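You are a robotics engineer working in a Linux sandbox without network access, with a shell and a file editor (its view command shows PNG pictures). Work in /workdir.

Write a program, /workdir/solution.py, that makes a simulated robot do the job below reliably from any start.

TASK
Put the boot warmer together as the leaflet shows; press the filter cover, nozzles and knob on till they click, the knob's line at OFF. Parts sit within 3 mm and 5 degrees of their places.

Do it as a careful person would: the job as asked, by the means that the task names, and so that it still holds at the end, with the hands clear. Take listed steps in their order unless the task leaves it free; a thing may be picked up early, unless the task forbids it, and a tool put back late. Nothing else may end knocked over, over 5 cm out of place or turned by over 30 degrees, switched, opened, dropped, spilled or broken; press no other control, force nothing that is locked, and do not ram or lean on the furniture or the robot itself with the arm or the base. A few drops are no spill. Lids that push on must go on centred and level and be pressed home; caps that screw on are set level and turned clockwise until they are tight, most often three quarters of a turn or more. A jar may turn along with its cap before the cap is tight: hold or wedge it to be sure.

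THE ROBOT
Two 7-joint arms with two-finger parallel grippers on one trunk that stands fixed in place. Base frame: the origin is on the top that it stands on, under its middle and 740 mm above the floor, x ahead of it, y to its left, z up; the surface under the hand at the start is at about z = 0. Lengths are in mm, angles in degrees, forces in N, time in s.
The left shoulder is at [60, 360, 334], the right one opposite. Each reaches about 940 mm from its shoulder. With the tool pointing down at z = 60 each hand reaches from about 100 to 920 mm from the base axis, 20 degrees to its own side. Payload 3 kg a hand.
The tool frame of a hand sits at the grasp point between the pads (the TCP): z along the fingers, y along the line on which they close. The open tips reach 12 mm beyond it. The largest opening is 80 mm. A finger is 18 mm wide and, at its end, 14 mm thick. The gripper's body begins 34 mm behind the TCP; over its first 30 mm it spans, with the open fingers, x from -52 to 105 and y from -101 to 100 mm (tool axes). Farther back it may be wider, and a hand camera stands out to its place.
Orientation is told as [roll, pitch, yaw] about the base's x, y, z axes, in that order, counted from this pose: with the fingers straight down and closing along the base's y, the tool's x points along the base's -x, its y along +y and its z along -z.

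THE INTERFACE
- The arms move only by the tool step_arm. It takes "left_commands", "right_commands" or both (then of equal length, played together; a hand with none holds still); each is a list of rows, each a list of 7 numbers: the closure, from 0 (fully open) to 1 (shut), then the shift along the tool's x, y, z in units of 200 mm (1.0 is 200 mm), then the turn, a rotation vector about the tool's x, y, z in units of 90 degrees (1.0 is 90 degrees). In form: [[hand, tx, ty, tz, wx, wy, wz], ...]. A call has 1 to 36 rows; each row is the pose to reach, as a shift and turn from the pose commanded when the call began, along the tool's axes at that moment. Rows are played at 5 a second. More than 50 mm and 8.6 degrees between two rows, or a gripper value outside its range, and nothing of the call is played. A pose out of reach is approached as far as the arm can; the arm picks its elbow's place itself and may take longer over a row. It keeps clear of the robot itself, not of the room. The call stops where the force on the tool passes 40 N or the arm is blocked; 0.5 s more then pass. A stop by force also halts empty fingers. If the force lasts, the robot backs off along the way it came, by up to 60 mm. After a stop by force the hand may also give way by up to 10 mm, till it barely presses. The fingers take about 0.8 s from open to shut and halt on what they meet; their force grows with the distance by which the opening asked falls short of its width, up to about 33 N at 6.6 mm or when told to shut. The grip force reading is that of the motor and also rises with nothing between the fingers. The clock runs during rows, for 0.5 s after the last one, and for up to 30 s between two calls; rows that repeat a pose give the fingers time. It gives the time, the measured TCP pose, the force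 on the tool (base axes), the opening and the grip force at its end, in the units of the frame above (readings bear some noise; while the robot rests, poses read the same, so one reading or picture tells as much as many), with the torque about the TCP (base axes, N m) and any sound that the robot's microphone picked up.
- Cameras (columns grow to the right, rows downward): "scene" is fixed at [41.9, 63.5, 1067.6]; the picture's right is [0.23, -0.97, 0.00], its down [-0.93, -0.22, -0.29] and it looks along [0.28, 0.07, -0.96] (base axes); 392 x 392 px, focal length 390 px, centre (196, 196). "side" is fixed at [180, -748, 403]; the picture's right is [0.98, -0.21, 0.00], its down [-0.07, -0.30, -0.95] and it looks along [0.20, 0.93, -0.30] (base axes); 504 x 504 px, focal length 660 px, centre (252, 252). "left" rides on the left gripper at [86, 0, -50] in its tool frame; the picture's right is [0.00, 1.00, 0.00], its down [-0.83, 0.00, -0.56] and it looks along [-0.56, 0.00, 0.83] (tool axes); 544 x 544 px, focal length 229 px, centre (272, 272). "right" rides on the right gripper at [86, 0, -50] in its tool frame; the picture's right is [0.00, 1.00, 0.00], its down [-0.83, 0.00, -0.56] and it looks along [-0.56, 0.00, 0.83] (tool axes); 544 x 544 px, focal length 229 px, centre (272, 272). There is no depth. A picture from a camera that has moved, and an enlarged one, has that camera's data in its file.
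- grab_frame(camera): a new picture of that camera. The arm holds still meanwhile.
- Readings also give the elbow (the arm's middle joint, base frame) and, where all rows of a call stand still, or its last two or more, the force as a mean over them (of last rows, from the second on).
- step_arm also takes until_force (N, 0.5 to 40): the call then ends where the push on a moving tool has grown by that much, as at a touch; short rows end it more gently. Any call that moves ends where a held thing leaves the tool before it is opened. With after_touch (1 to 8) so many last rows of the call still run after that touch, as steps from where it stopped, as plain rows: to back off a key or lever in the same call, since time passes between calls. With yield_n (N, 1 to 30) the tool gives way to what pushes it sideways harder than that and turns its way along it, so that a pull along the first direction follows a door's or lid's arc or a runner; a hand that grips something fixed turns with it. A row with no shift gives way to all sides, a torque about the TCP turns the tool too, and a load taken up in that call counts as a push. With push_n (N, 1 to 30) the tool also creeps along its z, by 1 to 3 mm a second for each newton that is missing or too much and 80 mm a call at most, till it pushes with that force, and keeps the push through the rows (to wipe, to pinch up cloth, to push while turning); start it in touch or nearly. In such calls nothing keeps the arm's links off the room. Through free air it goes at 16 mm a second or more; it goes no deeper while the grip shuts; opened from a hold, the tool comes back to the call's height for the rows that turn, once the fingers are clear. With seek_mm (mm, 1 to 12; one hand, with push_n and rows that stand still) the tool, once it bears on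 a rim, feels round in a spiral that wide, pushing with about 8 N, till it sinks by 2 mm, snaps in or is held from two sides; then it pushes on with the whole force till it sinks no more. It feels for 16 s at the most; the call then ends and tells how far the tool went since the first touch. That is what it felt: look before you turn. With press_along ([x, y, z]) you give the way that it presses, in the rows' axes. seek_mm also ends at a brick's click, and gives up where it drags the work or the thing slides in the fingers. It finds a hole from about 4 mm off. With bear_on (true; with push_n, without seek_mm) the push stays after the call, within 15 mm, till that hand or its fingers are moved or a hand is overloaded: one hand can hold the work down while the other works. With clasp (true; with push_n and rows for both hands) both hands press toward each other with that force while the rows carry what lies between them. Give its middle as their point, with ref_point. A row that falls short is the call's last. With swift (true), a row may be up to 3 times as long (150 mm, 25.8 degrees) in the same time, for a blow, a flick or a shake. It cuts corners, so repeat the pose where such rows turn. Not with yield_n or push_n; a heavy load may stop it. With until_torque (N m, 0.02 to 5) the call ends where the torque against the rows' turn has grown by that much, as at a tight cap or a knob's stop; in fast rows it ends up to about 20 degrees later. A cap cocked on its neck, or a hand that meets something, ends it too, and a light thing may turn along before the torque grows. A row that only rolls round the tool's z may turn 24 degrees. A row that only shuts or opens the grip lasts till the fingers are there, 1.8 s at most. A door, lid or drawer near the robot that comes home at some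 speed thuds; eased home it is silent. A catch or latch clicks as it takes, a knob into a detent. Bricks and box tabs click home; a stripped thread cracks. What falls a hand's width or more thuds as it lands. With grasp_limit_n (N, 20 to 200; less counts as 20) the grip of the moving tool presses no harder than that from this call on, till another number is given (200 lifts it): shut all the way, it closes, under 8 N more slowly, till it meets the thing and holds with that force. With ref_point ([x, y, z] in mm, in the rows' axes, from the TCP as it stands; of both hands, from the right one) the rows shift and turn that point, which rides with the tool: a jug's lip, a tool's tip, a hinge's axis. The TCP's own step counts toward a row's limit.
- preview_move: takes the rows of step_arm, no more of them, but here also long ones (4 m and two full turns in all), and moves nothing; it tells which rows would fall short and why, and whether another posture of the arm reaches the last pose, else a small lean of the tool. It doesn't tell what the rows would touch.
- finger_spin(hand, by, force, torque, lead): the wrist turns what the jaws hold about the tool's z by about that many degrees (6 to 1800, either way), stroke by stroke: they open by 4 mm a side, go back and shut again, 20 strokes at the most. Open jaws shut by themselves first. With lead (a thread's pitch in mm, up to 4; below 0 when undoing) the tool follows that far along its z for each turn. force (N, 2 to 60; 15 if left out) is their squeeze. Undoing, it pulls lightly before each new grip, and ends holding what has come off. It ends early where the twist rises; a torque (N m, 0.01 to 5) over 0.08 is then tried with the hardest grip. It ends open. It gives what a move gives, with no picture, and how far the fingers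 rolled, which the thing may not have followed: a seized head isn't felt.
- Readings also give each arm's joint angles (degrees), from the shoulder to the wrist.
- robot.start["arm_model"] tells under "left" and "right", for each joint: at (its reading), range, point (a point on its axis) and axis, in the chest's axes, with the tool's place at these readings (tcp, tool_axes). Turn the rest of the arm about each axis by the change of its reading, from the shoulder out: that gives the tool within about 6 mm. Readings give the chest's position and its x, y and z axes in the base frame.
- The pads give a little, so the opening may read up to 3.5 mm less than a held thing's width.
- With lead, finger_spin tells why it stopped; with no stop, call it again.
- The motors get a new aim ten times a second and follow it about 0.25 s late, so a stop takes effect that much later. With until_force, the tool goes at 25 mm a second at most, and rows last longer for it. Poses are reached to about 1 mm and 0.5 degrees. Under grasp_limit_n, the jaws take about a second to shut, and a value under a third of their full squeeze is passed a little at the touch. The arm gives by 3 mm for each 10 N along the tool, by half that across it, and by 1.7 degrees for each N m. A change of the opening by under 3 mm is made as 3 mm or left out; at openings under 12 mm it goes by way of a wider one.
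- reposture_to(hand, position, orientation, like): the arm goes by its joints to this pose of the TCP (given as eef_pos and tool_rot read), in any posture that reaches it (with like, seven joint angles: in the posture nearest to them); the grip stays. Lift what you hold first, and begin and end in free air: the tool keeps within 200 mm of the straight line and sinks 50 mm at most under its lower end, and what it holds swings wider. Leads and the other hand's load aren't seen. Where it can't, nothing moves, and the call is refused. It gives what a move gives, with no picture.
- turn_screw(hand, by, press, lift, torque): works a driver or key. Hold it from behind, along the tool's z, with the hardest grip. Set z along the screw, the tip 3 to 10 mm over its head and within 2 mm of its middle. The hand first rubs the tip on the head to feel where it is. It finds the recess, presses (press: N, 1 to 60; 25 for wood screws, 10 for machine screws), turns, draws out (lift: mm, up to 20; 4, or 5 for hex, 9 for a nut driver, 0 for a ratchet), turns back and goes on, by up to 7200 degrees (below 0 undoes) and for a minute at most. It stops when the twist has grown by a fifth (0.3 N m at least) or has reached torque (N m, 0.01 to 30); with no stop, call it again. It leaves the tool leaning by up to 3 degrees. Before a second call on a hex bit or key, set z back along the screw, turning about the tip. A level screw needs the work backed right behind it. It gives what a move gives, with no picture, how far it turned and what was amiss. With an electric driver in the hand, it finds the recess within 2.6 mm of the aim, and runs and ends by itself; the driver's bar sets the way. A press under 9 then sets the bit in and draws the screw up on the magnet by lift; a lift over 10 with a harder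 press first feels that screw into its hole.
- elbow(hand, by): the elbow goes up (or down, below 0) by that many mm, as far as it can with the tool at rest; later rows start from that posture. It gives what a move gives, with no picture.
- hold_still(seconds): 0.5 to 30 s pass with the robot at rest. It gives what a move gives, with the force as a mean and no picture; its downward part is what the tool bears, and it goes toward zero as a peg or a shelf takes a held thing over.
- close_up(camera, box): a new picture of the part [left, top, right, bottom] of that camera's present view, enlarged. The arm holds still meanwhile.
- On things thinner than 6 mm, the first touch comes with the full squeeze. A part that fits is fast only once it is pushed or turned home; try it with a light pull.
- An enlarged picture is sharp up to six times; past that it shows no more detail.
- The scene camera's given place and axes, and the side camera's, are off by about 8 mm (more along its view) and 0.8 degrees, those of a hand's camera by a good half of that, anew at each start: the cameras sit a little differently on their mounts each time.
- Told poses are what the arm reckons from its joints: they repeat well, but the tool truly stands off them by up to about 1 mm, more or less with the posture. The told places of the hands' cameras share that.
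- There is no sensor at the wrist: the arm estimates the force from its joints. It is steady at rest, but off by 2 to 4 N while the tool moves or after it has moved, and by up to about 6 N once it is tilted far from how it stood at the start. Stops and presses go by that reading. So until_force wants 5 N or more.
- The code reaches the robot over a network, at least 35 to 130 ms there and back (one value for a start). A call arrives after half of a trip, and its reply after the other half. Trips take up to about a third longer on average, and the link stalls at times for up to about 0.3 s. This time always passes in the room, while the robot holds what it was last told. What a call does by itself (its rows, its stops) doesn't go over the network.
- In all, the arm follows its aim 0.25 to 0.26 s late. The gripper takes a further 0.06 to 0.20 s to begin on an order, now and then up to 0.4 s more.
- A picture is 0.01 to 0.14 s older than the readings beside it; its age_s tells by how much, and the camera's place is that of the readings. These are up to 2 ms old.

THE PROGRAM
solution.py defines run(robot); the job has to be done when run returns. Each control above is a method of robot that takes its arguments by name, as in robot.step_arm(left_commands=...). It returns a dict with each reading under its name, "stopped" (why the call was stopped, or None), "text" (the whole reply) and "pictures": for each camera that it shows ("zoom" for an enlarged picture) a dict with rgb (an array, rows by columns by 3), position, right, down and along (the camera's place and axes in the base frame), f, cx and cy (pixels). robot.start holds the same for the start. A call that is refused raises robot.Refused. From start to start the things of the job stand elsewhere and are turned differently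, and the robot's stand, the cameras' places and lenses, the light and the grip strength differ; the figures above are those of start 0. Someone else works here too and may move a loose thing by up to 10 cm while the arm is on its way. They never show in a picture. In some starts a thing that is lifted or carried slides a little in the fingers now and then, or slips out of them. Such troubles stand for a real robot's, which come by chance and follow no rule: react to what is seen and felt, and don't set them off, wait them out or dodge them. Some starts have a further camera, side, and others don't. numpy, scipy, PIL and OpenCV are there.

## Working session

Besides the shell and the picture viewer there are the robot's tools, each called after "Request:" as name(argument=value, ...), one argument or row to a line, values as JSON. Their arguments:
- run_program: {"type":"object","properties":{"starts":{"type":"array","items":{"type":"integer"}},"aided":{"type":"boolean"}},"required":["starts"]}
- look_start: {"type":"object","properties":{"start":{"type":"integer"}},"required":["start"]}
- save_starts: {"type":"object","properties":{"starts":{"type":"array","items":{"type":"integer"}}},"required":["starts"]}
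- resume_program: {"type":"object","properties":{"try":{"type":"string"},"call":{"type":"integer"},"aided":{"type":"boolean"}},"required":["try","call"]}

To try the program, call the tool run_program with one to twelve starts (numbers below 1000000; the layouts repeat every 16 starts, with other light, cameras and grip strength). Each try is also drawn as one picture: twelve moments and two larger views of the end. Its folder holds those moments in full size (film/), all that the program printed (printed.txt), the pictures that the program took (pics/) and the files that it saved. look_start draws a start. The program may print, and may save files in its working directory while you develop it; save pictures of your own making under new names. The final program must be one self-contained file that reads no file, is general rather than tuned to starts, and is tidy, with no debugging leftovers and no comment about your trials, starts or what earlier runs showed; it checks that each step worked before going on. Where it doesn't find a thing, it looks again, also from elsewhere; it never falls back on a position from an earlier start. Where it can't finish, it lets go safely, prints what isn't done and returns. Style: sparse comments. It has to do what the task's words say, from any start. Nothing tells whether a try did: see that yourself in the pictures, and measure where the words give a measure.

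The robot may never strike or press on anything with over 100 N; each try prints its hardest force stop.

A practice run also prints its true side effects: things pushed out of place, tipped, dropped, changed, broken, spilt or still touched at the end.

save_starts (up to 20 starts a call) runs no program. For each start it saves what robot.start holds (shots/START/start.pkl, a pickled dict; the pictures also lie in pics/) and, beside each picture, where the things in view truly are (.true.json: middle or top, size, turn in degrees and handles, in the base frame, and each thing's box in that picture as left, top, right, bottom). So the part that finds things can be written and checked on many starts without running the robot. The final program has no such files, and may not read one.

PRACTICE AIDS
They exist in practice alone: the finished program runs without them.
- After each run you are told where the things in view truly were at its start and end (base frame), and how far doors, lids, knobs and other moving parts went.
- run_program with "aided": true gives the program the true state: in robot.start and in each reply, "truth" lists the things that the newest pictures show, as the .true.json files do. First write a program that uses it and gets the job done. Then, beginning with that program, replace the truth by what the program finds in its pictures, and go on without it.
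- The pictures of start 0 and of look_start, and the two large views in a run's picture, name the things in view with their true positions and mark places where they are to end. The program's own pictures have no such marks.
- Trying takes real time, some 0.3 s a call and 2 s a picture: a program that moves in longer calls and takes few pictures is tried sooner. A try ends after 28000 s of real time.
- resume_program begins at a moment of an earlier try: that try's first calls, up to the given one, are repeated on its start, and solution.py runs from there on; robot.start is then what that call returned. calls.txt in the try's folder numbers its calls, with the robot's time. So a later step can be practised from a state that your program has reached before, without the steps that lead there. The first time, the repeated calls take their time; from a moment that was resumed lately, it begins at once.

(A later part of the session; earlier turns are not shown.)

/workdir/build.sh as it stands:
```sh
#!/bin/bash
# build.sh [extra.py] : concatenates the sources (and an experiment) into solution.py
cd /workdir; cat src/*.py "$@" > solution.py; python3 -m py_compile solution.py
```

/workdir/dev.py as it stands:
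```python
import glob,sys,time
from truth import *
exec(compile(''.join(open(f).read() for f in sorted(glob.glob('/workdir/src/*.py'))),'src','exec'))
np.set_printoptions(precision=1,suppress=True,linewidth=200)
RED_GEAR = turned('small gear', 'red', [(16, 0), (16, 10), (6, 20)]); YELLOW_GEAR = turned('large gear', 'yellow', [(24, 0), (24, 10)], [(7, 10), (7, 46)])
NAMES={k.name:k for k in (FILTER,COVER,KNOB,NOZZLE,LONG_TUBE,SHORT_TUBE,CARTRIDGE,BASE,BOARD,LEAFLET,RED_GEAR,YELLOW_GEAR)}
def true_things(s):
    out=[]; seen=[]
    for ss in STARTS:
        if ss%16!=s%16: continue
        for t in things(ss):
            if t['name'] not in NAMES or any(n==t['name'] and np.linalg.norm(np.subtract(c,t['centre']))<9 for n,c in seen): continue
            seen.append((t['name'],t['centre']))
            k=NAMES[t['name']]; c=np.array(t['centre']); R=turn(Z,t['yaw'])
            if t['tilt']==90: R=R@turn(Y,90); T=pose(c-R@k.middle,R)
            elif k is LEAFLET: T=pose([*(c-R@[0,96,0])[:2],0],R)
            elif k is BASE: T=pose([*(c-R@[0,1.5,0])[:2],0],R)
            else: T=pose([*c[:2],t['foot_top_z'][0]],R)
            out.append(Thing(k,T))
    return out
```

```bash
cd /workdir && cat src/e_vision.py | tail -n +301; cat t_plan.py; cat tr.sh
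```

```text
    return adjust(thing, in_views(all_edges, views, thing, things), slider(thing), leeway, (1.5 * reach, 2, 1.2, 0.8))


def settle_base(base, views, things, leeway=(5, 5, 1.5)):
    """Fits the base's place to its own edges and to those of the parts on it."""
    seats = [(t.kind, np.linalg.inv(base.T) @ t.T) for t in things if t.fitted]
    others = [t for t in things if not t.fitted and t.kind is not BASE]

    def measure(reach):
        riders = [Thing(kind, base.T @ seat) for kind, seat in seats]
        found = in_views(all_edges, views, base, others + riders)(reach)
        for rider, (_, seat) in zip(riders, seats):
            for edges in in_views(all_edges, views, rider, [base, *others, *riders])(reach):
                edges.points = place(seat, edges.points)
                found.append(edges)
        return found

    return adjust(base, measure, slider(base), leeway, (2.5 * leeway[0], 1.5, 1, 0.7))


def settle_held(part, tool, gap, view, things):
    """Fits how the part sits between the pads: they let it slide in their plane and turn about their line."""
    before, best = part.T, (-1.0, part.T)
    squash = np.diag([1, (gap + 1) / part.kind.size[0] if part.kind.soft else 1, 1, 1])
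    firm, loose = (1.5, 1.2, 1.2, 0.5), (6, 1.2, 6, 7)
    guesses = [(0, 0, firm, 0), *((sink, 0, firm, 0.04 + 0.008 * abs(sink)) for sink in (4, -4, 8, -8, 12, 16, 20, 24)),
               (0, 0, loose, 0.2 if part.kind is LONG_TUBE else 0.12)]
    if part.kind in TUBES:
        guesses += [(0, side * swing, loose, 0.22) for swing in range(8, 81, 8) for side in (-1, 1)]
    for sink, swing, leeway, handicap in guesses:
        grip = pose(R=turn(Y, swing)) @ np.linalg.inv(tool) @ shifted(before, -sink * Z)

        def move(offsets):
            part.T = tool @ nudge(np.r_[offsets[:3], 0, offsets[3], 0]) @ squash @ grip

        if best[0] + handicap < 0.97:
            share, _ = adjust(part, in_views(held_edges, [view], part, things), move, leeway, (2.5 * leeway[0], 2, 1.2, 0.8))
            if share - handicap > best[0]:
                best = share - handicap, part.T @ np.linalg.inv(squash @ grip) @ grip
    share, part.T = best
    if part.kind.soft and gap_between(part.T, before)[0] < 4:   # squeezed foam shows its place less well than it was taken
        part.T = before
    return share


def shows_colour(thing, views, things):
    """Whether most of what the views show of the thing has its colour."""
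    points, colours = place(thing.T, 0.8 * thing.kind.shell + 0.2 * thing.kind.middle), []
    for view in views:
        pixels = view.project(points[view.shows(points, solids_of(things, thing))]).astype(int)
        colours += list(view.labels[pixels[:, 1], pixels[:, 0]] == LABEL[thing.kind.colour])
    return len(colours) > 5 and np.mean(colours) > 0.5


def knob_line(knob, view):
    """Turns the knob's frame so that its y runs along the white line on its top; False if none shows."""
    steps = np.arange(-13.5, 13.6, 0.15)
    top = np.stack(np.meshgrid(steps, steps, KNOB.height), -1)[:, :, 0]
    inside = (np.hypot(top[..., 0], top[..., 1]) < 13.5) & view.shows(place(knob.T, top), [])
    if inside.mean() < 0.4:
        return False
    red = np.float32(sample(view.tones[..., 0], view.project(place(knob.T, top))))
    red[~inside] = np.median(red[inside])
    pale = cv2.morphologyEx(red, cv2.MORPH_BLACKHAT, cv2.getStructuringElement(cv2.MORPH_ELLIPSE, (35, 35))) * inside
    _, patches = cv2.connectedComponents(np.uint8(pale > 0.55 * pale.max()))
    line = top[patches == patches.flat[pale.argmax()]][:, :2]
    if pale.max() < 0.12 or len(line) < 300:
        return False
    spreads, axes = np.linalg.eigh(np.cov(line.T))
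    way = axes[:, 1] * np.sign(axes[:, 1] @ line.mean(0))
    if spreads[1] < 5 * spreads[0] or way @ unit(line.mean(0)) < 0.93:
        return False
    knob.T = knob.T @ pose(R=turn(Z, np.degrees(np.arctan2(way[1], way[0])) - 90))
    return True


def ring_end_down(tube, view):
    """Turns a lying tube's frame so that its foot is the end with the teal ring."""
    over = pose(tube.kind.height * Z, turn(X, 180))

    def teal(T):
        points = place(T, np.array([ring(16, z) for z in np.arange(22.0, 33)]))
        facing = ((points - place(T, (0, 0, 27))) * (view.T[:3, 3] - points)).sum(-1) > 0
        return (sample(view.shares[LABEL["teal"]], view.project(points)) * facing).sum()

    tube.T = max(tube.T, tube.T @ over, key=teal)


def calibrate(base, views):
    """Fits the base's place together with how the cameras of the views sit on their mounts."""
    cameras = list(dict.fromkeys(view.camera for view in views))

    def stage(measure, reaches, T, errors):
        base.T = T
        slide = slider(base)

        def move(offsets):
            slide(offsets[:3])
            for camera, error in zip(cameras, errors + offsets[3:].reshape(-1, 6)):
                camera.error = error

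        leeway = np.array([30, 30, 5] + [5, 5, 8, 0.5, 0.5, 0.5] * len(cameras))
        share = adjust(base, in_views(measure, views, base, []), move, leeway, reaches, np.r_[0, 0, 0, errors.ravel()])[0]
        return share, base.T, np.array([camera.error for camera in cameras])

    _, T, errors = stage(outline_edges, (30, 18, 10, 5, 3, 3), base.T, np.array([camera.error for camera in cameras]))
    flips = [stage(mark_edges, (3, 2, 1.5), T @ pose(R=turn(Z, flip)), errors) for flip in (0, 180)]
    return stage(mark_edges, (1.5, 1, 1, 1), *max(flips, key=lambda fit: fit[0])[1:])[0]


# ---------------------------------------------------------------- finding things

CELL = 4.0
GRID = np.stack(np.meshgrid(np.arange(-40, 740, CELL), np.arange(-800, 1100, CELL), 0.0), -1)[:, :, 0]


def cells(points):
    return (points[..., :2] - GRID[0, 0, :2]) / CELL


def footprint(points, shape=GRID.shape[:2]):
    mask = np.zeros(shape, np.uint8)
    return cv2.fillConvexPoly(mask, cv2.convexHull(np.int32(np.round(16 * points))), 1, shift=4)


def grown(mask, by):
    size = 2 * round(abs(by) / CELL) + 1
    disc = cv2.getStructuringElement(cv2.MORPH_ELLIPSE, (size, size))
    return (cv2.dilate if by > 0 else cv2.erode)(np.uint8(mask), disc) > 0


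def mean_over(image, mask):
    return cv2.filter2D(np.float32(image), -1, np.float32(mask) / max(mask.sum(), 1), borderType=cv2.BORDER_CONSTANT)


class Chart:
    """What a set of views says about the space over the table, leaving out what known things account for."""

    def __init__(self, views, fixtures=()):
        self.views, self.labels = views, [view.labels.copy() for view in views]
        self.rays = [view.coarse_rays() for view in views]
        self.things = []
        self.wood = (self.layers(0.0) == LABEL["wood"]).any(0)
        patches = cv2.findNonZero(np.uint8(grown(grown(self.wood, -12), 12)))
        self.table = footprint(patches[:, 0]) > 0 if patches is not None else self.wood
        self.ground = self.wood | ~self.table
        for view, rays, labels in zip(views, self.rays, self.labels):
            eye = view.T[:3, 3]
            spots = cells(eye - rays * eye[2] / np.minimum(rays[..., 2:], -1e-3))
            floor = view.enlarged(sample(np.float32(self.table), np.clip(spots, -1, 1e4) + 0.5) < 0.5)
            labels[floor & (labels == LABEL["white"])] = LABEL["hidden"]
        fixtures = [solid for solid in fixtures if solid is not TABLE]
        self.account_for(fixtures, PALETTE.keys() - {"wood"})
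        for solid in fixtures:
            self.ground |= solid.distance(GRID + 60 * Z) < 25

    def layers(self, z):
        """The label that each view shows for each cell at this height."""
        layers = []
        for view, labels in zip(self.views, self.labels):
            T = view.T
            lens = np.array([[view.f, 0, view.centre[0] - 0.5], [0, view.f, view.centre[1] - 0.5], [0, 0, 1]])
            plane = lens @ T[:3, :3].T @ np.array([CELL * X, CELL * Y, GRID[0, 0] + z * Z - T[:3, 3]]).T
            layer = cv2.warpPerspective(labels, plane, GRID.shape[1::-1], borderValue=LABEL["hidden"],
                                        flags=cv2.INTER_NEAREST | cv2.WARP_INVERSE_MAP)
            rows, columns = np.ogrid[:len(layer), :layer.shape[1]]
            layer[plane[2, 0] * columns + plane[2, 1] * rows < 20 - plane[2, 2]] = LABEL["hidden"]
            layers.append(layer)
        return np.array(layers)

    def account_for(self, solids, colours):
        for view, rays, labels in zip(self.views, self.rays, self.labels):
            mask = view.enlarged(covered(view.T[:3, 3], rays, solids, 2.0))
            labels[mask & np.isin(labels, [LABEL[colour] for colour in colours])] = LABEL["hidden"]

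    def add(self, thing):
        self.things.append(thing)
        self.account_for(thing.solids, {LEAFLET: PALETTE, BOARD: []}.get(thing.kind, [thing.kind.colour]))
        self.ground |= grown(footprint(cells(place(thing.T, np.vstack(thing.kind.pieces)))), 8)

    def votes(self, colour, z):
        """From 1 where all views show the colour at this height, to -1 where all see through to the table."""
        worth = np.zeros(len(LABEL), np.float32)
        worth[[LABEL["wood"], LABEL["brown"]]] = -1
        worth[LABEL[colour]] = 1
        layers = self.layers(z)
        return worth[layers].sum(0) / np.maximum((layers != LABEL["hidden"]).sum(0), min(3, len(layers)))

    def floors(self, kind):
        on_board = np.zeros_like(self.wood)
        for board in [thing for thing in self.things if thing.kind is BOARD and kind in KIT]:
            on_board = board.solids[0].distance(GRID + 8 * Z) < 1
            yield BOARD.height, on_board
        yield 0.0, self.table & ~on_board

    def candidates(self, kind, stances, bias):
        """The poses, each a stance shifted over the table or the peg board, that fit the views best."""
        votes, found = functools.lru_cache(None)(lambda z: self.votes(kind.colour, z)), []
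        for stance in stances:
            solid, points = kind.solids[0].at(stance), place(stance, np.vstack(kind.pieces))
            top = kind.height if kind is LEAFLET else 2 * solid.centre[2]
            half = int(abs(points[:, :2]).max() / CELL) + 5
            steps = np.arange(-half, half + 1) * CELL
            patch = np.stack(np.meshgrid(steps, steps, 0.0), -1)[:, :, 0]
            heights = np.round(top * np.array([0.3, 0.7] if top < 70 else [0.12, 0.37, 0.62, 0.87]))
            foot = footprint(points[:, :2] / CELL + half, patch.shape[:2]) > 0
            around = mean_over(self.ground, grown(foot, 12) & ~grown(foot, 4)) - 1 + bias
            if kind not in KIT:
                around += 0.3 - mean_over(self.wood, foot & ~grown(foot, -12))
            for floor, allowed in self.floors(kind):
                inside = [mean_over(votes(z + floor), solid.distance(patch + z * Z) < -2) for z in heights]
                score = np.where(allowed, np.mean(inside, 0) + around, -1)
                for _ in range(5):
                    cell = np.unravel_index(score.argmax(), score.shape)
                    found.append((score[cell], shifted(stance, GRID[cell] + floor * Z)))
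                    cv2.circle(score, tuple(map(int, cell[::-1])), 7, -1, -1)
        return sorted(found, key=lambda entry: -entry[0])

    def find(self, kind, stances, least, bias=0.0, confirm=lambda thing, merit: True):
        """Adds the confirmed thing of this kind whose colour and edges show best; None if there is none."""
        solids, found = solids_of(self.things), []
        for score, T in self.candidates(kind, stances, bias):
            thing = Thing(kind, T)
            known = any(np.linalg.norm(thing.middle - t.middle) < kind.size.min() and thing.upright == t.upright for _, t in found)
            if score > least and len(found) < 5 and not known and room(place(T[None], kind.shell), solids)[0] > -7:
                found.append((score + settle(thing, self.views, self.things, 7 if kind in KIT else 14)[0], thing))
                least = max(least, score - 0.35)
        for merit, thing in sorted(found, key=lambda entry: -entry[0]):
            if confirm(thing, merit):
                self.add(thing)
                return thing
        return None

    def clutter(self):
        """Boxes round whatever else hides the table."""
        holes = grown(grown(~self.ground, 4), -4)
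        count, patches, boxes, _ = cv2.connectedComponentsWithStats(np.uint8(grown(grown(holes, -8), 8)))
        heights = np.zeros(GRID.shape[:2])
        for z in np.arange(12.0, 289, 12):
            heights[(heights == z - 12) & ~(self.layers(z) == LABEL["wood"]).any(0)] = z
        return [Solid(GRID[y, x] - (2, 2, 0), GRID[y + h - 1, x + w - 1] + (2, 2, 6 + np.percentile(heights[patches == k], 97)))
                for k, (x, y, w, h, _) in enumerate(boxes) if k]


def stances(kind, yaws, R=np.eye(3)):
    return [kind.resting(turn(Z, yaw) @ R) for yaw in yaws]


def usual_stances(kind):
    if kind is LEAFLET:
        return [pose(R=turn(Z, yaw)) for yaw in range(-120, -59, 3)]
    upright = stances(kind, (0,) if kind.round else range(0, 90 if kind is BOARD else 180, 6 if kind is BASE else 15))
    return upright + stances(kind, range(0, 180, 9), turn(Y, 90)) if kind in TUBES else upright


from dev import *
def setup(s):
    P=Planner(load(s)); P.things=true_things(s); P.q=dict(PARKED); P.unseen=[]
    base=[t for t in P.things if t.kind is BASE][0]; by=base.T[1,3]; P.base=base; P.home=base.T
    if not [t for t in P.things if t.kind is LEAFLET and abs(t.T[1,3]-by)<200]: P.things.append(Thing(LEAFLET,pose((522,by,0),turn(Z,-90))))
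    if not [t for t in P.things if t.kind is BOARD]: P.things.append(Thing(BOARD,pose((378,by+265,0))))
    edge=[t for t in P.things if t.kind is BOARD][0].T[1,3]+130
    g=np.array([(x,y,0.) for x in range(100,640,20) for y in np.arange(by-400,edge-45,20)]); P.bare_table=g
    return P,base
if __name__=='__main__':
  for s in map(int,sys.argv[1:]):
    P,base=setup(s); line=f'== {s}: '; t0=time.time()
    for st in leaflet_steps():
      for n in range(8):
        goal=base.T@st.seat
        r=P.next_transfer(st,goal)
        if not r:
            part=P.loose(st.kind)[0]; line+=f"{st.kind.name} FAIL{part.middle} | "; part.T=goal; part.fitted=True; break
        pick,put,part=r.pick,r.put,r.part; h=pick.hand; P.q[other_hand(h)]=PARKED[other_hand(h)]
        a=Router(P,h,pick.q_above,pick.grasp.gap).route(); P.q[h]=pick.q_above
        if part.kind is COLLAR:
            d=r.goal[:3,3]-part.T[:3,3]; b0=base.T; base.T=dragged(base.T,part.T[:3,3],d)
            for t in P.things:
                if t.fitted: t.T=base.T@np.linalg.inv(b0)@t.T
            line+=f'SLIDE {d[:2]} {np.round(gap_between(base.T,P.home))} {h[0]} c{r.cost:.0f} {bool(a)} | '; continue
        b=Router(P,h,put.q_above,pick.grasp.width,part,np.linalg.inv(pick.grasp.T)).route(); P.q[h]=put.q_above
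        fin=r.goal is goal
        line+=f"{part.kind.name.split()[-1][:4]}{'' if fin else ' ASIDE'+str(part.T[:2,3].round())+str(r.goal[:2,3].round())} {h[0]}{pick.grasp.tilt}{'F' if abs(pick.q[4])>110 else ''} c{r.cost:.0f}{'' if a and b else ' NOROUTE'+str((bool(a),bool(b)))} | "
        part.T=r.goal
        if fin: part.fitted=True; break
    print(line,round(time.time()-t0),flush=True)
#!/bin/bash
# tr.sh RUN : troubles of a run
grep -H "TROUBLE\|STOP" runs/$1_*/debug.txt | grep -v "sank and bears\|left the tool" | sed "s/runs.$1_start//; s/.debug.txt//" | cut -c1-150; grep -h LINE runs/$1_*/debug.txt | tr -d '\n' | sed 's/ *LINE//g'; echo
```

```bash
cd /workdir && export OMP_NUM_THREADS=1 && cp -r src /tmp/src_ctx7 && ./build.sh exp/debug.py && (python3 t_plan.py 0 1 2 3 4 5 6 7 > /tmp/tp_a.txt 2>&1 & python3 t_plan.py 8 9 10 11 12 13 14 15 > /tmp/tp_b.txt 2>&1; wait); grep -c "" /tmp/tp_a.txt /tmp/tp_b.txt; grep -o "== [0-9]*\|FAIL[^|]*\|NOROUTE[^|]*\|SLIDE[^|]*\|[a-z]* ASIDE[^|]*" /tmp/tp_a.txt /tmp/tp_b.txt | cut -d: -f2- | tr '\n' ' ' | sed 's/==/\n==/g'
```

```text
/tmp/tp_a.txt:8
/tmp/tp_b.txt:8

== 0 
== 1 tube ASIDE[272. 324.][140. 115.] r15 c5  tube ASIDE[205. 487.][580. 455.] l45 c11  tube ASIDE[379. 412.][ 260. -285.] l15 c4  
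== 2 tube ASIDE[277. 420.][140. 155.] r-15 c7  tube ASIDE[184. 357.][180. 535.] l52.5 c26  
== 3 tube ASIDE[342. 489.][580. 452.] l15 c4  
== 4 tube ASIDE[352. 582.][ 140. -107.] l0 c2  
== 5 cart ASIDE[483. 369.][ 400. -149.] l0 c13  SLIDE [ 45.4 -12.2] [39. 10.] r c6 True  filt ASIDE[186. 305.][180.  -9.] r-30 c23  
== 6 
== 7 knob ASIDE[68. 57.][140. 115.] r37.5 c20  tube ASIDE[329. 459.][ 480. -265.] r90 c25  
== 8 tube ASIDE[233. 189.][ 560. -236.] r0 c2  
== 9 SLIDE [ 51.2 -13.7] [43. 12.] l c7 True  
== 10 tube ASIDE[478. 373.][580. 655.] l0 c2  SLIDE [ 51.2 -13.7] [43. 12.] l c7 True  filt ASIDE[207. 335.][260.  15.] l45 c22  tube ASIDE[162. 541.][200. -85.] l30 c9  tube ASIDE[206. 617.][580. -85.] l15 c5  
== 11 tube ASIDE[485. 182.][ 580. -129.] r0 c1  SLIDE [ 51.2 -13.7] [44. 11.] r c5 True  tube ASIDE[329. 491.][140. 131.] l30 c7  
== 12 
== 13 SLIDE [ 43.4 -30.4] [39. 13.] l c5 True  tube ASIDE[192. 251.][ 520. -225.] r0 c3  cart ASIDE[203. 347.][160.  75.] r-30 c20  
== 14 
== 15 
```

Request:
run_program(
  starts=[56,57,58,59,60,61,62,63,64,65,66,69],
)

```text
start 56: the program ran to its end; ended at 866 s after 485 calls; force stops 0; side effects: none; picture: runs/037_start56/film.png
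truly, at the start (base frame, mm): warmer base middle [408.0, 124.0, 43.0], turned -91.0 degrees; long tube middle [266.0, 344.0, 80.0], turned 48.0 degrees; long tube middle [233.0, 189.0, 80.0], turned -94.0 degrees; short tube middle [282.0, 483.0, 50.0], turned -100.0 degrees; short tube middle [253.0, 411.0, 50.0], turned -118.0 degrees; charcoal cartridge middle [540.0, 437.0, 21.0], turned -158.0 degrees; charcoal cartridge middle [199.0, 272.0, 21.0], turned 19.0 degrees; air filter middle [125.0, 171.0, 12.0], turned 59.0 degrees; nozzle middle [225.0, -126.0, 21.0], turned 140.0 degrees; nozzle middle [271.0, -209.0, 21.0], turned -73.0 degrees; nozzle middle [362.0, -103.0, 21.0], turned -44.0 degrees; nozzle middle [404.0, -250.0, 21.0], turned -137.0 degrees; filter cover middle [219.0, 49.0, 14.0], turned 131.0 degrees; timer knob middle [175.0, -59.0, 10.0], turned 175.0 degrees; leaflet middle [609.0, 112.0, 133.0], turned -89.0 degrees; peg board middle [378.0, 380.0, 18.0], turned -90.0 degrees
truly, at the end (base frame, mm): warmer base middle [408.0, 123.0, 43.0], turned -91.0 degrees; long tube middle [449.0, 167.0, 142.0], turned 47.0 degrees; long tube middle [452.0, 257.0, 142.0], turned 144.0 degrees; short tube middle [448.0, 77.0, 112.0], turned -161.0 degrees; short tube middle [446.0, -13.0, 112.0], turned 136.0 degrees; charcoal cartridge middle [369.0, 197.0, 83.0], turned 89.0 degrees; charcoal cartridge middle [365.0, 52.0, 83.0], turned 89.0 degrees; air filter middle [367.0, 124.0, 74.0], turned -39.0 degrees; nozzle middle [449.0, 167.0, 229.0], turned -176.0 degrees; nozzle middle [448.0, 77.0, 169.0], turned -44.0 degrees; nozzle middle [452.0, 257.0, 229.0], turned 15.0 degrees; nozzle middle [446.0, -13.0, 169.0], turned -109.0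 degrees; filter cover middle [367.0, 124.0, 76.0], turned 145.0 degrees; timer knob middle [364.0, -8.0, 73.0], turned -90.0 degrees

start 57: the program ran to its end; ended at 1049 s after 601 calls; force stops 0; side effects: none; picture: runs/037_start57/film.png
truly, at the start (base frame, mm): warmer base middle [360.0, 315.0, 43.0], turned -90.0 degrees; long tube middle [475.0, 510.0, 80.0], turned -103.0 degrees; long tube middle [188.0, 483.0, 80.0], turned 74.0 degrees; short tube middle [156.0, 591.0, 50.0], turned 18.0 degrees; short tube middle [225.0, 541.0, 16.0], turned 89.0 degrees; charcoal cartridge middle [597.0, 628.0, 21.0], turned 167.0 degrees; charcoal cartridge middle [489.0, 675.0, 21.0], turned -24.0 degrees; air filter middle [217.0, 393.0, 12.0], turned -170.0 degrees; nozzle middle [367.0, 86.0, 21.0], turned -14.0 degrees; nozzle middle [416.0, -23.0, 21.0], turned -176.0 degrees; nozzle middle [459.0, 98.0, 21.0], turned -124.0 degrees; nozzle middle [531.0, 66.0, 21.0], turned -168.0 degrees; filter cover middle [184.0, 258.0, 14.0], turned -123.0 degrees; timer knob middle [157.0, 140.0, 10.0], turned -108.0 degrees; leaflet middle [619.0, 339.0, 133.0], turned -89.0 degrees; small gear middle [358.0, -123.0, 10.0], turned -79.0 degrees
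truly, at the end (base frame, mm): warmer base middle [395.0, 308.0, 43.0], turned -100.0 degrees; long tube middle [458.0, 433.0, 142.0], turned -113.0 degrees; long tube middle [442.0, 345.0, 142.0], turned 5.0 degrees; short tube middle [427.0, 256.0, 112.0], turned -82.0 degrees; short tube middle [411.0, 168.0, 112.0], turned 25.0 degrees; charcoal cartridge middle [342.0, 244.0, 83.0], turned 80.0 degrees; charcoal cartridge middle [367.0, 385.0, 83.0], turned 80.0 degrees; air filter middle [354.0, 314.0, 74.0], turned -160.0 degrees; nozzle middle [442.0, 345.0, 229.0], turned 8.0 degrees; nozzle middle [427.0, 256.0, 169.0], turned -135.0 degrees; nozzle middle [458.0, 433.0, 229.0], turned -14.0 degrees; nozzle middle [411.0, 168.0, 169.0], turned -149.0 degrees; filter cover middle [354.0, 315.0, 76.0], turned -177.0 degrees; timer knob middle [331.0, 185.0, 73.0], turned -99.0 degrees

start 58: the program did not end by itself; ended at 95 s after 70 calls; force stops 0; side effects: none; picture: runs/037_start58/film.png
truly, at the start (base frame, mm): warmer base middle [360.0, 315.0, 43.0], turned -90.0 degrees; long tube middle [125.0, 469.0, 80.0], turned 172.0 degrees; long tube middle [162.0, 541.0, 80.0], turned -1.0 degrees; short tube middle [478.0, 373.0, 50.0], turned -28.0 degrees; short tube middle [206.0, 617.0, 50.0], turned 170.0 degrees; charcoal cartridge middle [181.0, 478.0, 21.0], turned -155.0 degrees; charcoal cartridge middle [121.0, 228.0, 21.0], turned 101.0 degrees; air filter middle [207.0, 335.0, 12.0], turned -46.0 degrees; nozzle middle [382.0, 83.0, 21.0], turned 113.0 degrees; nozzle middle [350.0, -22.0, 21.0], turned -51.0 degrees; nozzle middle [455.0, 89.0, 21.0], turned 85.0 degrees; nozzle middle [471.0, 15.0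, 21.0], turned -153.0 degrees; filter cover middle [214.0, 171.0, 14.0], turned -131.0 degrees; timer knob middle [186.0, 72.0, 10.0], turned 157.0 degrees; leaflet middle [620.0, 324.0, 133.0], turned -89.0 degrees; small gear middle [358.0, -123.0, 10.0], turned -79.0 degrees
truly, at the end (base frame, mm): warmer base middle [360.0, 315.0, 43.0], turned -90.0 degrees; long tube middle [125.0, 469.0, 80.0], turned 172.0 degrees; long tube middle [162.0, 541.0, 80.0], turned -1.0 degrees; short tube middle [478.0, 373.0, 50.0], turned -28.0 degrees; short tube middle [206.0, 617.0, 50.0], turned 170.0 degrees; charcoal cartridge middle [181.0, 478.0, 21.0], turned -155.0 degrees; charcoal cartridge middle [121.0, 228.0, 21.0], turned 101.0 degrees; air filter middle [207.0, 335.0, 12.0], turned -46.0 degrees; nozzle middle [382.0, 83.0, 21.0], turned 113.0 degrees; nozzle middle [350.0, -22.0, 21.0], turned -51.0 degrees; nozzle middle [455.0, 89.0, 21.0], turned 85.0 degrees; nozzle middle [471.0, 15.0, 21.0], turned -153.0 degrees; filter cover middle [214.0, 171.0, 14.0], turned -131.0 degrees; timer knob middle [186.0, 72.0, 10.0], turned 157.0 degrees; small gear middle [273.0, -123.0, 10.0], turned -90.0 degrees; small gear middle [358.0, -123.0, 10.0], turned -79.0 degrees

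start 59: the program ran to its end; ended at 939 s after 555 calls; force stops 0; side effects: none; picture: runs/037_start59/film.png
truly, at the start (base frame, mm): warmer base middle [352.0, 211.0, 43.0], turned -93.0 degrees; long tube middle [329.0, 491.0, 96.0], turned 27.0 degrees; long tube middle [485.0, 182.0, 80.0], turned -80.0 degrees; short tube middle [480.0, 502.0, 50.0], turned -105.0 degrees; short tube middle [485.0, 380.0, 50.0], turned 43.0 degrees; charcoal cartridge middle [268.0, 474.0, 21.0], turned -135.0 degrees; charcoal cartridge middle [96.0, 193.0, 21.0], turned 119.0 degrees; air filter middle [208.0, 295.0, 12.0], turned -62.0 degrees; nozzle middle [303.0, -55.0, 21.0], turned -62.0 degrees; nozzle middle [285.0, -163.0, 21.0], turned 87.0 degrees; nozzle middle [431.0, -51.0, 21.0], turned -125.0 degrees; nozzle middle [429.0, -187.0, 21.0], turned -124.0 degrees; filter cover middle [168.0, 108.0, 14.0], turned 46.0 degrees; timer knob middle [212.0, -104.0, 10.0], turned -107.0 degrees; peg board middle [378.0, 480.0, 18.0], turned -90.0 degrees; leaflet middle [617.0, 215.0, 133.0], turned -90.0 degrees
truly, at the end (base frame, mm): warmer base middle [394.0, 205.0, 43.0], turned -104.0 degrees; long tube middle [444.0, 239.0, 142.0], turned -152.0 degrees; long tube middle [465.0, 327.0, 142.0], turned -51.0 degrees; short tube middle [423.0, 152.0, 112.0], turned -103.0 degrees; short tube middle [401.0, 64.0, 112.0], turned -31.0 degrees; charcoal cartridge middle [337.0, 145.0, 83.0], turned 77.0 degrees; charcoal cartridge middle [370.0, 284.0, 83.0], turned 76.0 degrees; air filter middle [354.0, 215.0, 74.0], turned -97.0 degrees; nozzle middle [401.0, 64.0, 169.0], turned -45.0 degrees; nozzle middle [423.0,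 152.0, 169.0], turned 103.0 degrees; nozzle middle [465.0, 327.0, 229.0], turned -79.0 degrees; nozzle middle [444.0, 239.0, 229.0], turned -34.0 degrees; filter cover middle [353.0, 215.0, 76.0], turned 17.0 degrees; timer knob middle [322.0, 86.0, 73.0], turned -101.0 degrees

start 60: the program ran to its end; ended at 801 s after 441 calls; force stops 0; side effects: none; picture: runs/037_start60/film.png
truly, at the start (base frame, mm): warmer base middle [339.0, 54.0, 43.0], turned -84.0 degrees; long tube middle [387.0, 348.0, 96.0], turned 105.0 degrees; long tube middle [202.0, 351.0, 80.0], turned 75.0 degrees; short tube middle [445.0, 388.0, 50.0], turned 114.0 degrees; short tube middle [75.0, 208.0, 50.0], turned -45.0 degrees; charcoal cartridge middle [293.0, 430.0, 21.0], turned 2.0 degrees; charcoal cartridge middle [128.0, 180.0, 21.0], turned 102.0 degrees; air filter middle [107.0, 95.0, 12.0], turned 28.0 degrees; nozzle middle [201.0, -237.0, 21.0], turned 37.0 degrees; nozzle middle [279.0, -254.0, 21.0], turned -66.0 degrees; nozzle middle [365.0, -198.0, 21.0], turned -68.0 degrees; nozzle middle [458.0, -184.0, 21.0], turned -150.0 degrees; filter cover middle [150.0, -20.0, 14.0], turned 121.0 degrees; timer knob middle [133.0, -137.0, 10.0], turned -151.0 degrees; leaflet middle [559.0, 128.0, 133.0], turned -87.0 degrees; peg board middle [334.0, 341.0, 18.0], turned -91.0 degrees
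truly, at the end (base frame, mm): warmer base middle [339.0, 54.0, 43.0], turned -84.0 degrees; long tube middle [365.0, 193.0, 142.0], turned 111.0 degrees; long tube middle [374.0, 103.0, 142.0], turned 66.0 degrees; short tube middle [384.0, 14.0, 112.0], turned 75.0 degrees; short tube middle [393.0, -76.0, 112.0], turned -41.0 degrees; charcoal cartridge middle [305.0, -22.0, 83.0], turned 96.0 degrees; charcoal cartridge middle [290.0, 121.0, 83.0], turned 96.0 degrees; air filter middle [297.0, 51.0, 74.0], turned 95.0 degrees; nozzle middle [384.0, 14.0, 169.0], turned 118.0 degrees; nozzle middle [393.0, -76.0, 169.0], turned -45.0 degrees; nozzle middle [365.0, 193.0, 229.0], turned -77.0 degrees; nozzle middle [374.0, 103.0, 229.0], turned -175.0 degrees; filter cover middle [297.0, 50.0, 76.0], turned 110.0 degrees; timer knob middle [311.0, -81.0, 73.0], turned -85.0 degrees

start 61: the program ran to its end; ended at 902 s after 522 calls; force stops 0; side effects: none; picture: runs/037_start61/film.png
truly, at the start (base frame, mm): warmer base middle [360.0, 115.0, 43.0], turned -90.0 degrees; long tube middle [192.0, 251.0, 80.0], turned 106.0 degrees; long tube middle [456.0, 414.0, 80.0], turned 145.0 degrees; short tube middle [245.0, 295.0, 16.0], turned 118.0 degrees; short tube middle [353.0, 478.0, 50.0], turned 97.0 degrees; charcoal cartridge middle [468.0, 317.0, 21.0], turned 82.0 degrees; charcoal cartridge middle [203.0, 347.0, 21.0], turned 152.0 degrees; air filter middle [218.0, 106.0, 12.0], turned 35.0 degrees; nozzle middle [221.0, -81.0, 21.0], turned 36.0 degrees; nozzle middle [283.0, -217.0, 21.0], turned 26.0 degrees; nozzle middle [409.0, -110.0, 21.0], turned -58.0 degrees; nozzle middle [375.0, -191.0, 21.0],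 turned -116.0 degrees; filter cover middle [181.0, -5.0, 14.0], turned -89.0 degrees; timer knob middle [139.0, -78.0, 10.0], turned -66.0 degrees; leaflet middle [620.0, 114.0, 133.0], turned -89.0 degrees; peg board middle [375.0, 359.0, 18.0], turned -89.0 degrees
truly, at the end (base frame, mm): warmer base middle [396.0, 111.0, 43.0], turned -98.0 degrees; long tube middle [442.0, 150.0, 142.0], turned 83.0 degrees; long tube middle [455.0, 239.0, 142.0], turned 137.0 degrees; short tube middle [418.0, -29.0, 112.0], turned -35.0 degrees; short tube middle [430.0, 61.0, 112.0], turned 29.0 degrees; charcoal cartridge middle [364.0, 187.0, 83.0], turned 82.0 degrees; charcoal cartridge middle [345.0, 46.0, 83.0], turned -98.0 degrees; air filter middle [354.0, 117.0, 74.0], turned 20.0 degrees; nozzle middle [430.0, 61.0, 169.0], turned 74.0 degrees; nozzle middle [418.0, -29.0, 169.0], turned 48.0 degrees; nozzle middle [455.0, 239.0, 229.0], turned -111.0 degrees; nozzle middle [442.0, 150.0, 229.0], turned -95.0 degrees; filter cover middle [355.0, 117.0, 76.0], turned -111.0 degrees; timer knob middle [337.0, -14.0, 73.0], turned -97.0 degrees

start 62: the program ran to its end; ended at 1152 s after 674 calls; force stops 0; side effects: none; picture: runs/037_start62/film.png
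truly, at the start (base frame, mm): warmer base middle [399.0, 107.0, 43.0], turned -93.0 degrees; long tube middle [233.0, 411.0, 80.0], turned -46.0 degrees; long tube middle [467.0, 470.0, 80.0], turned -120.0 degrees; short tube middle [178.0, 289.0, 50.0], turned 5.0 degrees; short tube middle [291.0, 488.0, 50.0], turned -83.0 degrees; charcoal cartridge middle [193.0, 97.0, 21.0], turned -3.0 degrees; charcoal cartridge middle [481.0, 347.0, 21.0], turned -160.0 degrees; air filter middle [189.0, 171.0, 12.0], turned 164.0 degrees; nozzle middle [194.0, -77.0, 21.0], turned -54.0 degrees; nozzle middle [290.0, -223.0, 21.0], turned -42.0 degrees; nozzle middle [467.0, -127.0, 21.0], turned 142.0 degrees; nozzle middle [551.0, -203.0, 21.0], turned 112.0 degrees; filter cover middle [178.0, 27.0, 14.0], turned -179.0 degrees; timer knob middle [324.0, -150.0, 10.0], turned 177.0 degrees; leaflet middle [617.0, 115.0, 133.0], turned -90.0 degrees; peg board middle [378.0, 380.0, 18.0], turned -90.0 degrees
truly, at the end (base frame, mm): warmer base middle [399.0, 106.0, 43.0], turned -92.0 degrees; long tube middle [441.0, 149.0, 142.0], turned -130.0 degrees; long tube middle [444.0, 239.0, 142.0], turned -138.0 degrees; short tube middle [434.0, -31.0, 112.0], turned -27.0 degrees; short tube middle [438.0, 59.0, 112.0], turned -145.0 degrees; charcoal cartridge middle [361.0, 179.0, 83.0], turned -92.0 degrees; charcoal cartridge middle [355.0, 35.0, 83.0], turned 87.0 degrees; air filter middle [358.0, 107.0, 74.0], turned 138.0 degrees; nozzle middle [441.0, 149.0, 229.0], turned 19.0 degrees; nozzle middle [438.0, 59.0, 169.0], turned -14.0 degrees; nozzle middle [444.0, 239.0, 229.0], turned -100.0 degrees; nozzle middle [434.0, -31.0, 169.0], turned 139.0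 degrees; filter cover middle [358.0, 107.0, 76.0], turned 177.0 degrees; timer knob middle [352.0, -25.0, 73.0], turned -91.0 degrees

start 63: the program ran to its end; ended at 890 s after 516 calls; force stops 0; side effects: none; picture: runs/037_start63/film.png
truly, at the start (base frame, mm): warmer base middle [371.0, 132.0, 43.0], turned -86.0 degrees; long tube middle [217.0, 370.0, 80.0], turned -118.0 degrees; long tube middle [205.0, 134.0, 80.0], turned -79.0 degrees; short tube middle [480.0, 458.0, 50.0], turned 123.0 degrees; short tube middle [226.0, 485.0, 50.0], turned 10.0 degrees; charcoal cartridge middle [568.0, 340.0, 21.0], turned 23.0 degrees; charcoal cartridge middle [164.0, 63.0, 21.0], turned -95.0 degrees; air filter middle [116.0, 146.0, 12.0], turned 53.0 degrees; nozzle middle [292.0, -145.0, 21.0], turned 120.0 degrees; nozzle middle [294.0, -254.0, 21.0], turned -170.0 degrees; nozzle middle [412.0, -113.0, 21.0], turned 127.0 degrees; nozzle middle [436.0, -230.0, 21.0], turned -55.0 degrees; filter cover middle [219.0, -17.0, 14.0], turned -125.0 degrees; timer knob middle [137.0, -70.0, 10.0], turned 172.0 degrees; leaflet middle [610.0, 77.0, 133.0], turned -91.0 degrees; peg board middle [378.0, 380.0, 18.0], turned -90.0 degrees
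truly, at the end (base frame, mm): warmer base middle [371.0, 132.0, 43.0], turned -86.0 degrees; long tube middle [408.0, 180.0, 142.0], turned -144.0 degrees; long tube middle [402.0, 270.0, 142.0], turned -120.0 degrees; short tube middle [415.0, 90.0, 112.0], turned 66.0 degrees; short tube middle [421.0, 0.0, 112.0], turned -61.0 degrees; charcoal cartridge middle [335.0, 58.0, 83.0], turned 94.0 degrees; charcoal cartridge middle [325.0, 200.0, 83.0], turned -86.0 degrees; air filter middle [329.0, 129.0, 74.0], turned 2.0 degrees; nozzle middle [421.0, 0.0, 169.0], turned 124.0 degrees; nozzle middle [415.0, 90.0, 169.0], turned -136.0 degrees; nozzle middle [402.0, 270.0, 229.0], turned 161.0 degrees; nozzle middle [408.0, 180.0, 229.0], turned -21.0 degrees; filter cover middle [330.0, 129.0, 76.0], turned -76.0 degrees; timer knob middle [339.0, -3.0, 73.0], turned -87.0 degrees

start 64: the program ran to its end; ended at 725 s after 428 calls; force stops 0; side effects: none; picture: runs/037_start64/film.png
truly, at the start (base frame, mm): warmer base middle [362.0, 135.0, 43.0], turned -88.0 degrees; long tube middle [215.0, 473.0, 80.0], turned -73.0 degrees; long tube middle [380.0, 480.0, 80.0], turned -34.0 degrees; short tube middle [467.0, 420.0, 50.0], turned -5.0 degrees; short tube middle [485.0, 74.0, 50.0], turned 74.0 degrees; charcoal cartridge middle [233.0, 304.0, 21.0], turned 122.0 degrees; charcoal cartridge middle [275.0, 390.0, 21.0], turned -83.0 degrees; air filter middle [169.0, 231.0, 12.0], turned 66.0 degrees; nozzle middle [355.0, -102.0, 21.0], turned 13.0 degrees; nozzle middle [339.0, -199.0, 21.0], turned 8.0 degrees; nozzle middle [429.0, -97.0, 21.0], turned -107.0 degrees; nozzle middle [460.0, -220.0, 21.0], turned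 50.0 degrees; filter cover middle [188.0, 94.0, 14.0], turned 146.0 degrees; timer knob middle [282.0, -69.0, 10.0], turned -32.0 degrees; leaflet middle [617.0, 115.0, 133.0], turned -90.0 degrees; peg board middle [378.0, 380.0, 18.0], turned -90.0 degrees
truly, at the end (base frame, mm): warmer base middle [363.0, 135.0, 43.0], turned -88.0 degrees; long tube middle [402.0, 181.0, 142.0], turned -132.0 degrees; long tube middle [400.0, 271.0, 142.0], turned -63.0 degrees; short tube middle [407.0, 0.0, 112.0], turned -63.0 degrees; short tube middle [404.0, 91.0, 112.0], turned 166.0 degrees; charcoal cartridge middle [323.0, 61.0, 83.0], turned 92.0 degrees; charcoal cartridge middle [319.0, 205.0, 83.0], turned -88.0 degrees; air filter middle [321.0, 133.0, 74.0], turned 26.0 degrees; nozzle middle [399.0, 271.0, 229.0], turned 74.0 degrees; nozzle middle [407.0, 0.0, 169.0], turned 24.0 degrees; nozzle middle [402.0, 181.0, 229.0], turned -90.0 degrees; nozzle middle [404.0, 91.0, 169.0], turned 52.0 degrees; filter cover middle [321.0, 134.0, 76.0], turned 164.0 degrees; timer knob middle [325.0, 2.0, 73.0], turned -88.0 degrees

start 65: the program ran to its end; ended at 936 s after 553 calls; force stops 0; side effects: none; picture: runs/037_start65/film.png
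truly, at the start (base frame, mm): warmer base middle [360.0, 115.0, 43.0], turned -90.0 degrees; long tube middle [272.0, 324.0, 80.0], turned -13.0 degrees; long tube middle [481.0, 304.0, 80.0], turned 168.0 degrees; short tube middle [379.0, 412.0, 66.0], turned -72.0 degrees; short tube middle [205.0, 487.0, 50.0], turned -143.0 degrees; charcoal cartridge middle [198.0, 390.0, 21.0], turned 131.0 degrees; charcoal cartridge middle [183.0, 137.0, 21.0], turned 87.0 degrees; air filter middle [118.0, -72.0, 12.0], turned 73.0 degrees; nozzle middle [325.0, -112.0, 21.0], turned -95.0 degrees; nozzle middle [376.0, -192.0, 21.0], turned 12.0 degrees; nozzle middle [455.0, -124.0, 21.0], turned 165.0 degrees; nozzle middle [489.0, -208.0, 21.0], turned -115.0 degrees; filter cover middle [225.0, -58.0, 14.0], turned -85.0 degrees; timer knob middle [247.0, -145.0, 10.0], turned -57.0 degrees; leaflet middle [625.0, 110.0, 133.0], turned -90.0 degrees; peg board middle [378.0, 387.0, 18.0], turned -88.0 degrees
truly, at the end (base frame, mm): warmer base middle [360.0, 115.0, 43.0], turned -90.0 degrees; long tube middle [400.0, 160.0, 142.0], turned -72.0 degrees; long tube middle [400.0, 250.0, 142.0], turned 168.0 degrees; short tube middle [400.0, 70.0, 112.0], turned -116.0 degrees; short tube middle [400.0, -20.0, 112.0], turned -158.0 degrees; charcoal cartridge middle [319.0, 42.0, 83.0], turned -90.0 degrees; charcoal cartridge middle [318.0, 186.0, 83.0], turned 90.0 degrees; air filter middle [319.0, 115.0, 74.0], turned 144.0 degrees; nozzle middle [400.0, 250.0, 229.0], turned -35.0 degrees; nozzle middle [400.0, 70.0, 169.0], turned -18.0 degrees; nozzle middle [400.0, 160.0, 229.0], turned 150.0 degrees; nozzle middle [400.0, -20.0, 169.0], turned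 -81.0 degrees; filter cover middle [318.0, 115.0, 76.0], turned 20.0 degrees; timer knob middle [318.0, -17.0, 73.0], turned -91.0 degrees

start 66: the program ran to its end; ended at 868 s after 501 calls; force stops 0; side effects: none; picture: runs/037_start66/film.png
truly, at the start (base frame, mm): warmer base middle [359.0, 215.0, 43.0], turned -90.0 degrees; long tube middle [478.0, 468.0, 80.0], turned -31.0 degrees; long tube middle [277.0, 420.0, 80.0], turned -14.0 degrees; short tube middle [479.0, 279.0, 50.0], turned -77.0 degrees; short tube middle [184.0, 357.0, 50.0], turned 84.0 degrees; charcoal cartridge middle [208.0, 452.0, 21.0], turned 48.0 degrees; charcoal cartridge middle [547.0, 500.0, 21.0], turned -6.0 degrees; air filter middle [88.0, 101.0, 12.0], turned -6.0 degrees; nozzle middle [293.0, -6.0, 21.0], turned -153.0 degrees; nozzle middle [339.0, -107.0, 21.0], turned -94.0 degrees; nozzle middle [475.0, -31.0, 21.0], turned 148.0 degrees; nozzle middle [504.0, -130.0, 21.0], turned -45.0 degrees; filter cover middle [164.0, 224.0, 14.0], turned -177.0 degrees; timer knob middle [242.0, -81.0, 10.0], turned 125.0 degrees; leaflet middle [624.0, 208.0, 133.0], turned -90.0 degrees; peg board middle [378.0, 480.0, 18.0], turned -90.0 degrees
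truly, at the end (base frame, mm): warmer base middle [359.0, 215.0, 43.0], turned -90.0 degrees; long tube middle [400.0, 350.0, 142.0], turned -31.0 degrees; long tube middle [400.0, 261.0, 142.0], turned 2.0 degrees; short tube middle [400.0, 170.0, 112.0], turned -107.0 degrees; short tube middle [400.0, 80.0, 112.0], turned 40.0 degrees; charcoal cartridge middle [318.0, 143.0, 83.0], turned -90.0 degrees; charcoal cartridge middle [317.0, 287.0, 83.0], turned -90.0 degrees; air filter middle [318.0, 215.0, 74.0], turned 20.0 degrees; nozzle middle [400.0, 350.0, 229.0], turned -63.0 degrees; nozzle middle [400.0, 80.0, 169.0], turned -78.0 degrees; nozzle middle [400.0, 261.0, 229.0], turned 134.0 degrees; nozzle middle [400.0, 170.0, 169.0], turned -45.0 degrees; filter cover middle [318.0, 215.0, 76.0], turned 153.0 degrees; timer knob middle [318.0, 83.0, 73.0], turned -91.0 degrees

start 69: the program ran to its end; ended at 1041 s after 580 calls; force stops 0; side effects: none; picture: runs/037_start69/film.png
truly, at the start (base frame, mm): warmer base middle [363.0, 231.0, 43.0], turned -92.0 degrees; long tube middle [209.0, 497.0, 80.0], turned 28.0 degrees; long tube middle [178.0, 373.0, 80.0], turned 12.0 degrees; short tube middle [481.0, 566.0, 50.0], turned -176.0 degrees; short tube middle [273.0, 434.0, 50.0], turned 2.0 degrees; charcoal cartridge middle [483.0, 369.0, 21.0], turned 112.0 degrees; charcoal cartridge middle [272.0, 536.0, 21.0], turned 16.0 degrees; air filter middle [186.0, 305.0, 12.0], turned 95.0 degrees; nozzle middle [271.0, 11.0, 21.0], turned 176.0 degrees; nozzle middle [244.0, -97.0, 21.0], turned -112.0 degrees; nozzle middle [370.0, -49.0, 21.0], turned -51.0 degrees; nozzle middle [461.0, -63.0, 21.0],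 turned 44.0 degrees; filter cover middle [151.0, 157.0, 14.0], turned -126.0 degrees; timer knob middle [218.0, 81.0, 10.0], turned -111.0 degrees; leaflet middle [617.0, -515.0, 133.0], turned -90.0 degrees; peg board middle [378.0, 480.0, 18.0], turned -90.0 degrees
truly, at the end (base frame, mm): warmer base middle [395.0, 227.0, 43.0], turned -99.0 degrees; long tube middle [455.0, 355.0, 142.0], turned -9.0 degrees; long tube middle [442.0, 266.0, 142.0], turned -41.0 degrees; short tube middle [429.0, 176.0, 112.0], turned 176.0 degrees; short tube middle [415.0, 88.0, 112.0], turned 24.0 degrees; charcoal cartridge middle [365.0, 304.0, 83.0], turned 81.0 degrees; charcoal cartridge middle [344.0, 162.0, 83.0], turned -99.0 degrees; air filter middle [355.0, 234.0, 74.0], turned -153.0 degrees; nozzle middle [455.0, 355.0, 229.0], turned 168.0 degrees; nozzle middle [429.0, 177.0, 169.0], turned -106.0 degrees; nozzle middle [442.0, 266.0, 229.0], turned -15.0 degrees; nozzle middle [415.0, 88.0, 169.0], turned 65.0 degrees; filter cover middle [354.0, 233.0, 76.0], turned -150.0 degrees; timer knob middle [334.0, 103.0, 73.0], turned -99.0 degrees
```

```bash
cd /workdir; ls runs/037_start58 | head -30; cat runs/037_start58/printed.txt | tail -30; tail -15 runs/037_start58/debug.txt | cut -c1-260; tail -5 runs/037_start58/calls.txt | cut -c1-200; ./tr.sh 037
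```

```text
calls.txt
debug.txt
film
film.png
pics
printed.txt
solution.py
stock061.pkl
v011_settle_base.jpg
v011_settle_base.pkl
v070_knob_line_knob.jpg
v070_knob_line_knob.pkl
v070_settle_knob.jpg
v070_settle_knob.pkl
  #1 t1.4 step l  [ 69.  780.1 480.3] F [-0.4  0.9  0.9] gap 80.0 0.1   
  #2 t2.8 step r  [517.9  54.4 489.5] F [-0.8  1.1  0.9] gap 80.0 0.0   
    @11 settle warmer base -> [365.6 314.7   0. ] by [ 5.6 -1.3  0. ] [0.  0.  0.4] [0.24, 806.0]
    @70 settle timer knob -> [186.4  71.3   0. ] by [0.6 0.2 0. ] [0. 0. 0.] [0.69, 70.0]
    @70 knob_line timer knob -> [186.4  71.3   0. ] by [0. 0. 0.] [  0.    0.  156.9] 1.0
  confirm timer knob [186.4  71.3  10. ] 1.78 True
66 90.2 s reposture_to
67 91.7 s reposture_to
68 93.2 s reposture_to
69 94.4 s hold_still
70 94.5 s close_up
57:TROUBLE #426 the nozzle seems to have been moved
59:TROUBLE #218 the charcoal cartridge has slipped out of the hand
60:TROUBLE #271 reposture_to was refused: it found no way there; nothing moved
62:TROUBLE #177 the timer knob seems to have been moved
62:TROUBLE #271 the knob's line is not at OFF
62:TROUBLE #402 the long tube has slipped out of the hand
63:TROUBLE #164 the charcoal cartridge has slipped out of the hand
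65:TROUBLE #386 the nozzle seems to have been moved
69:TROUBLE #463 the nozzle seems to have been moved
 1.5 1.1 1.0 0.9 11.5 0.7 1.3 0.0 0.8 0.1 0.1
```

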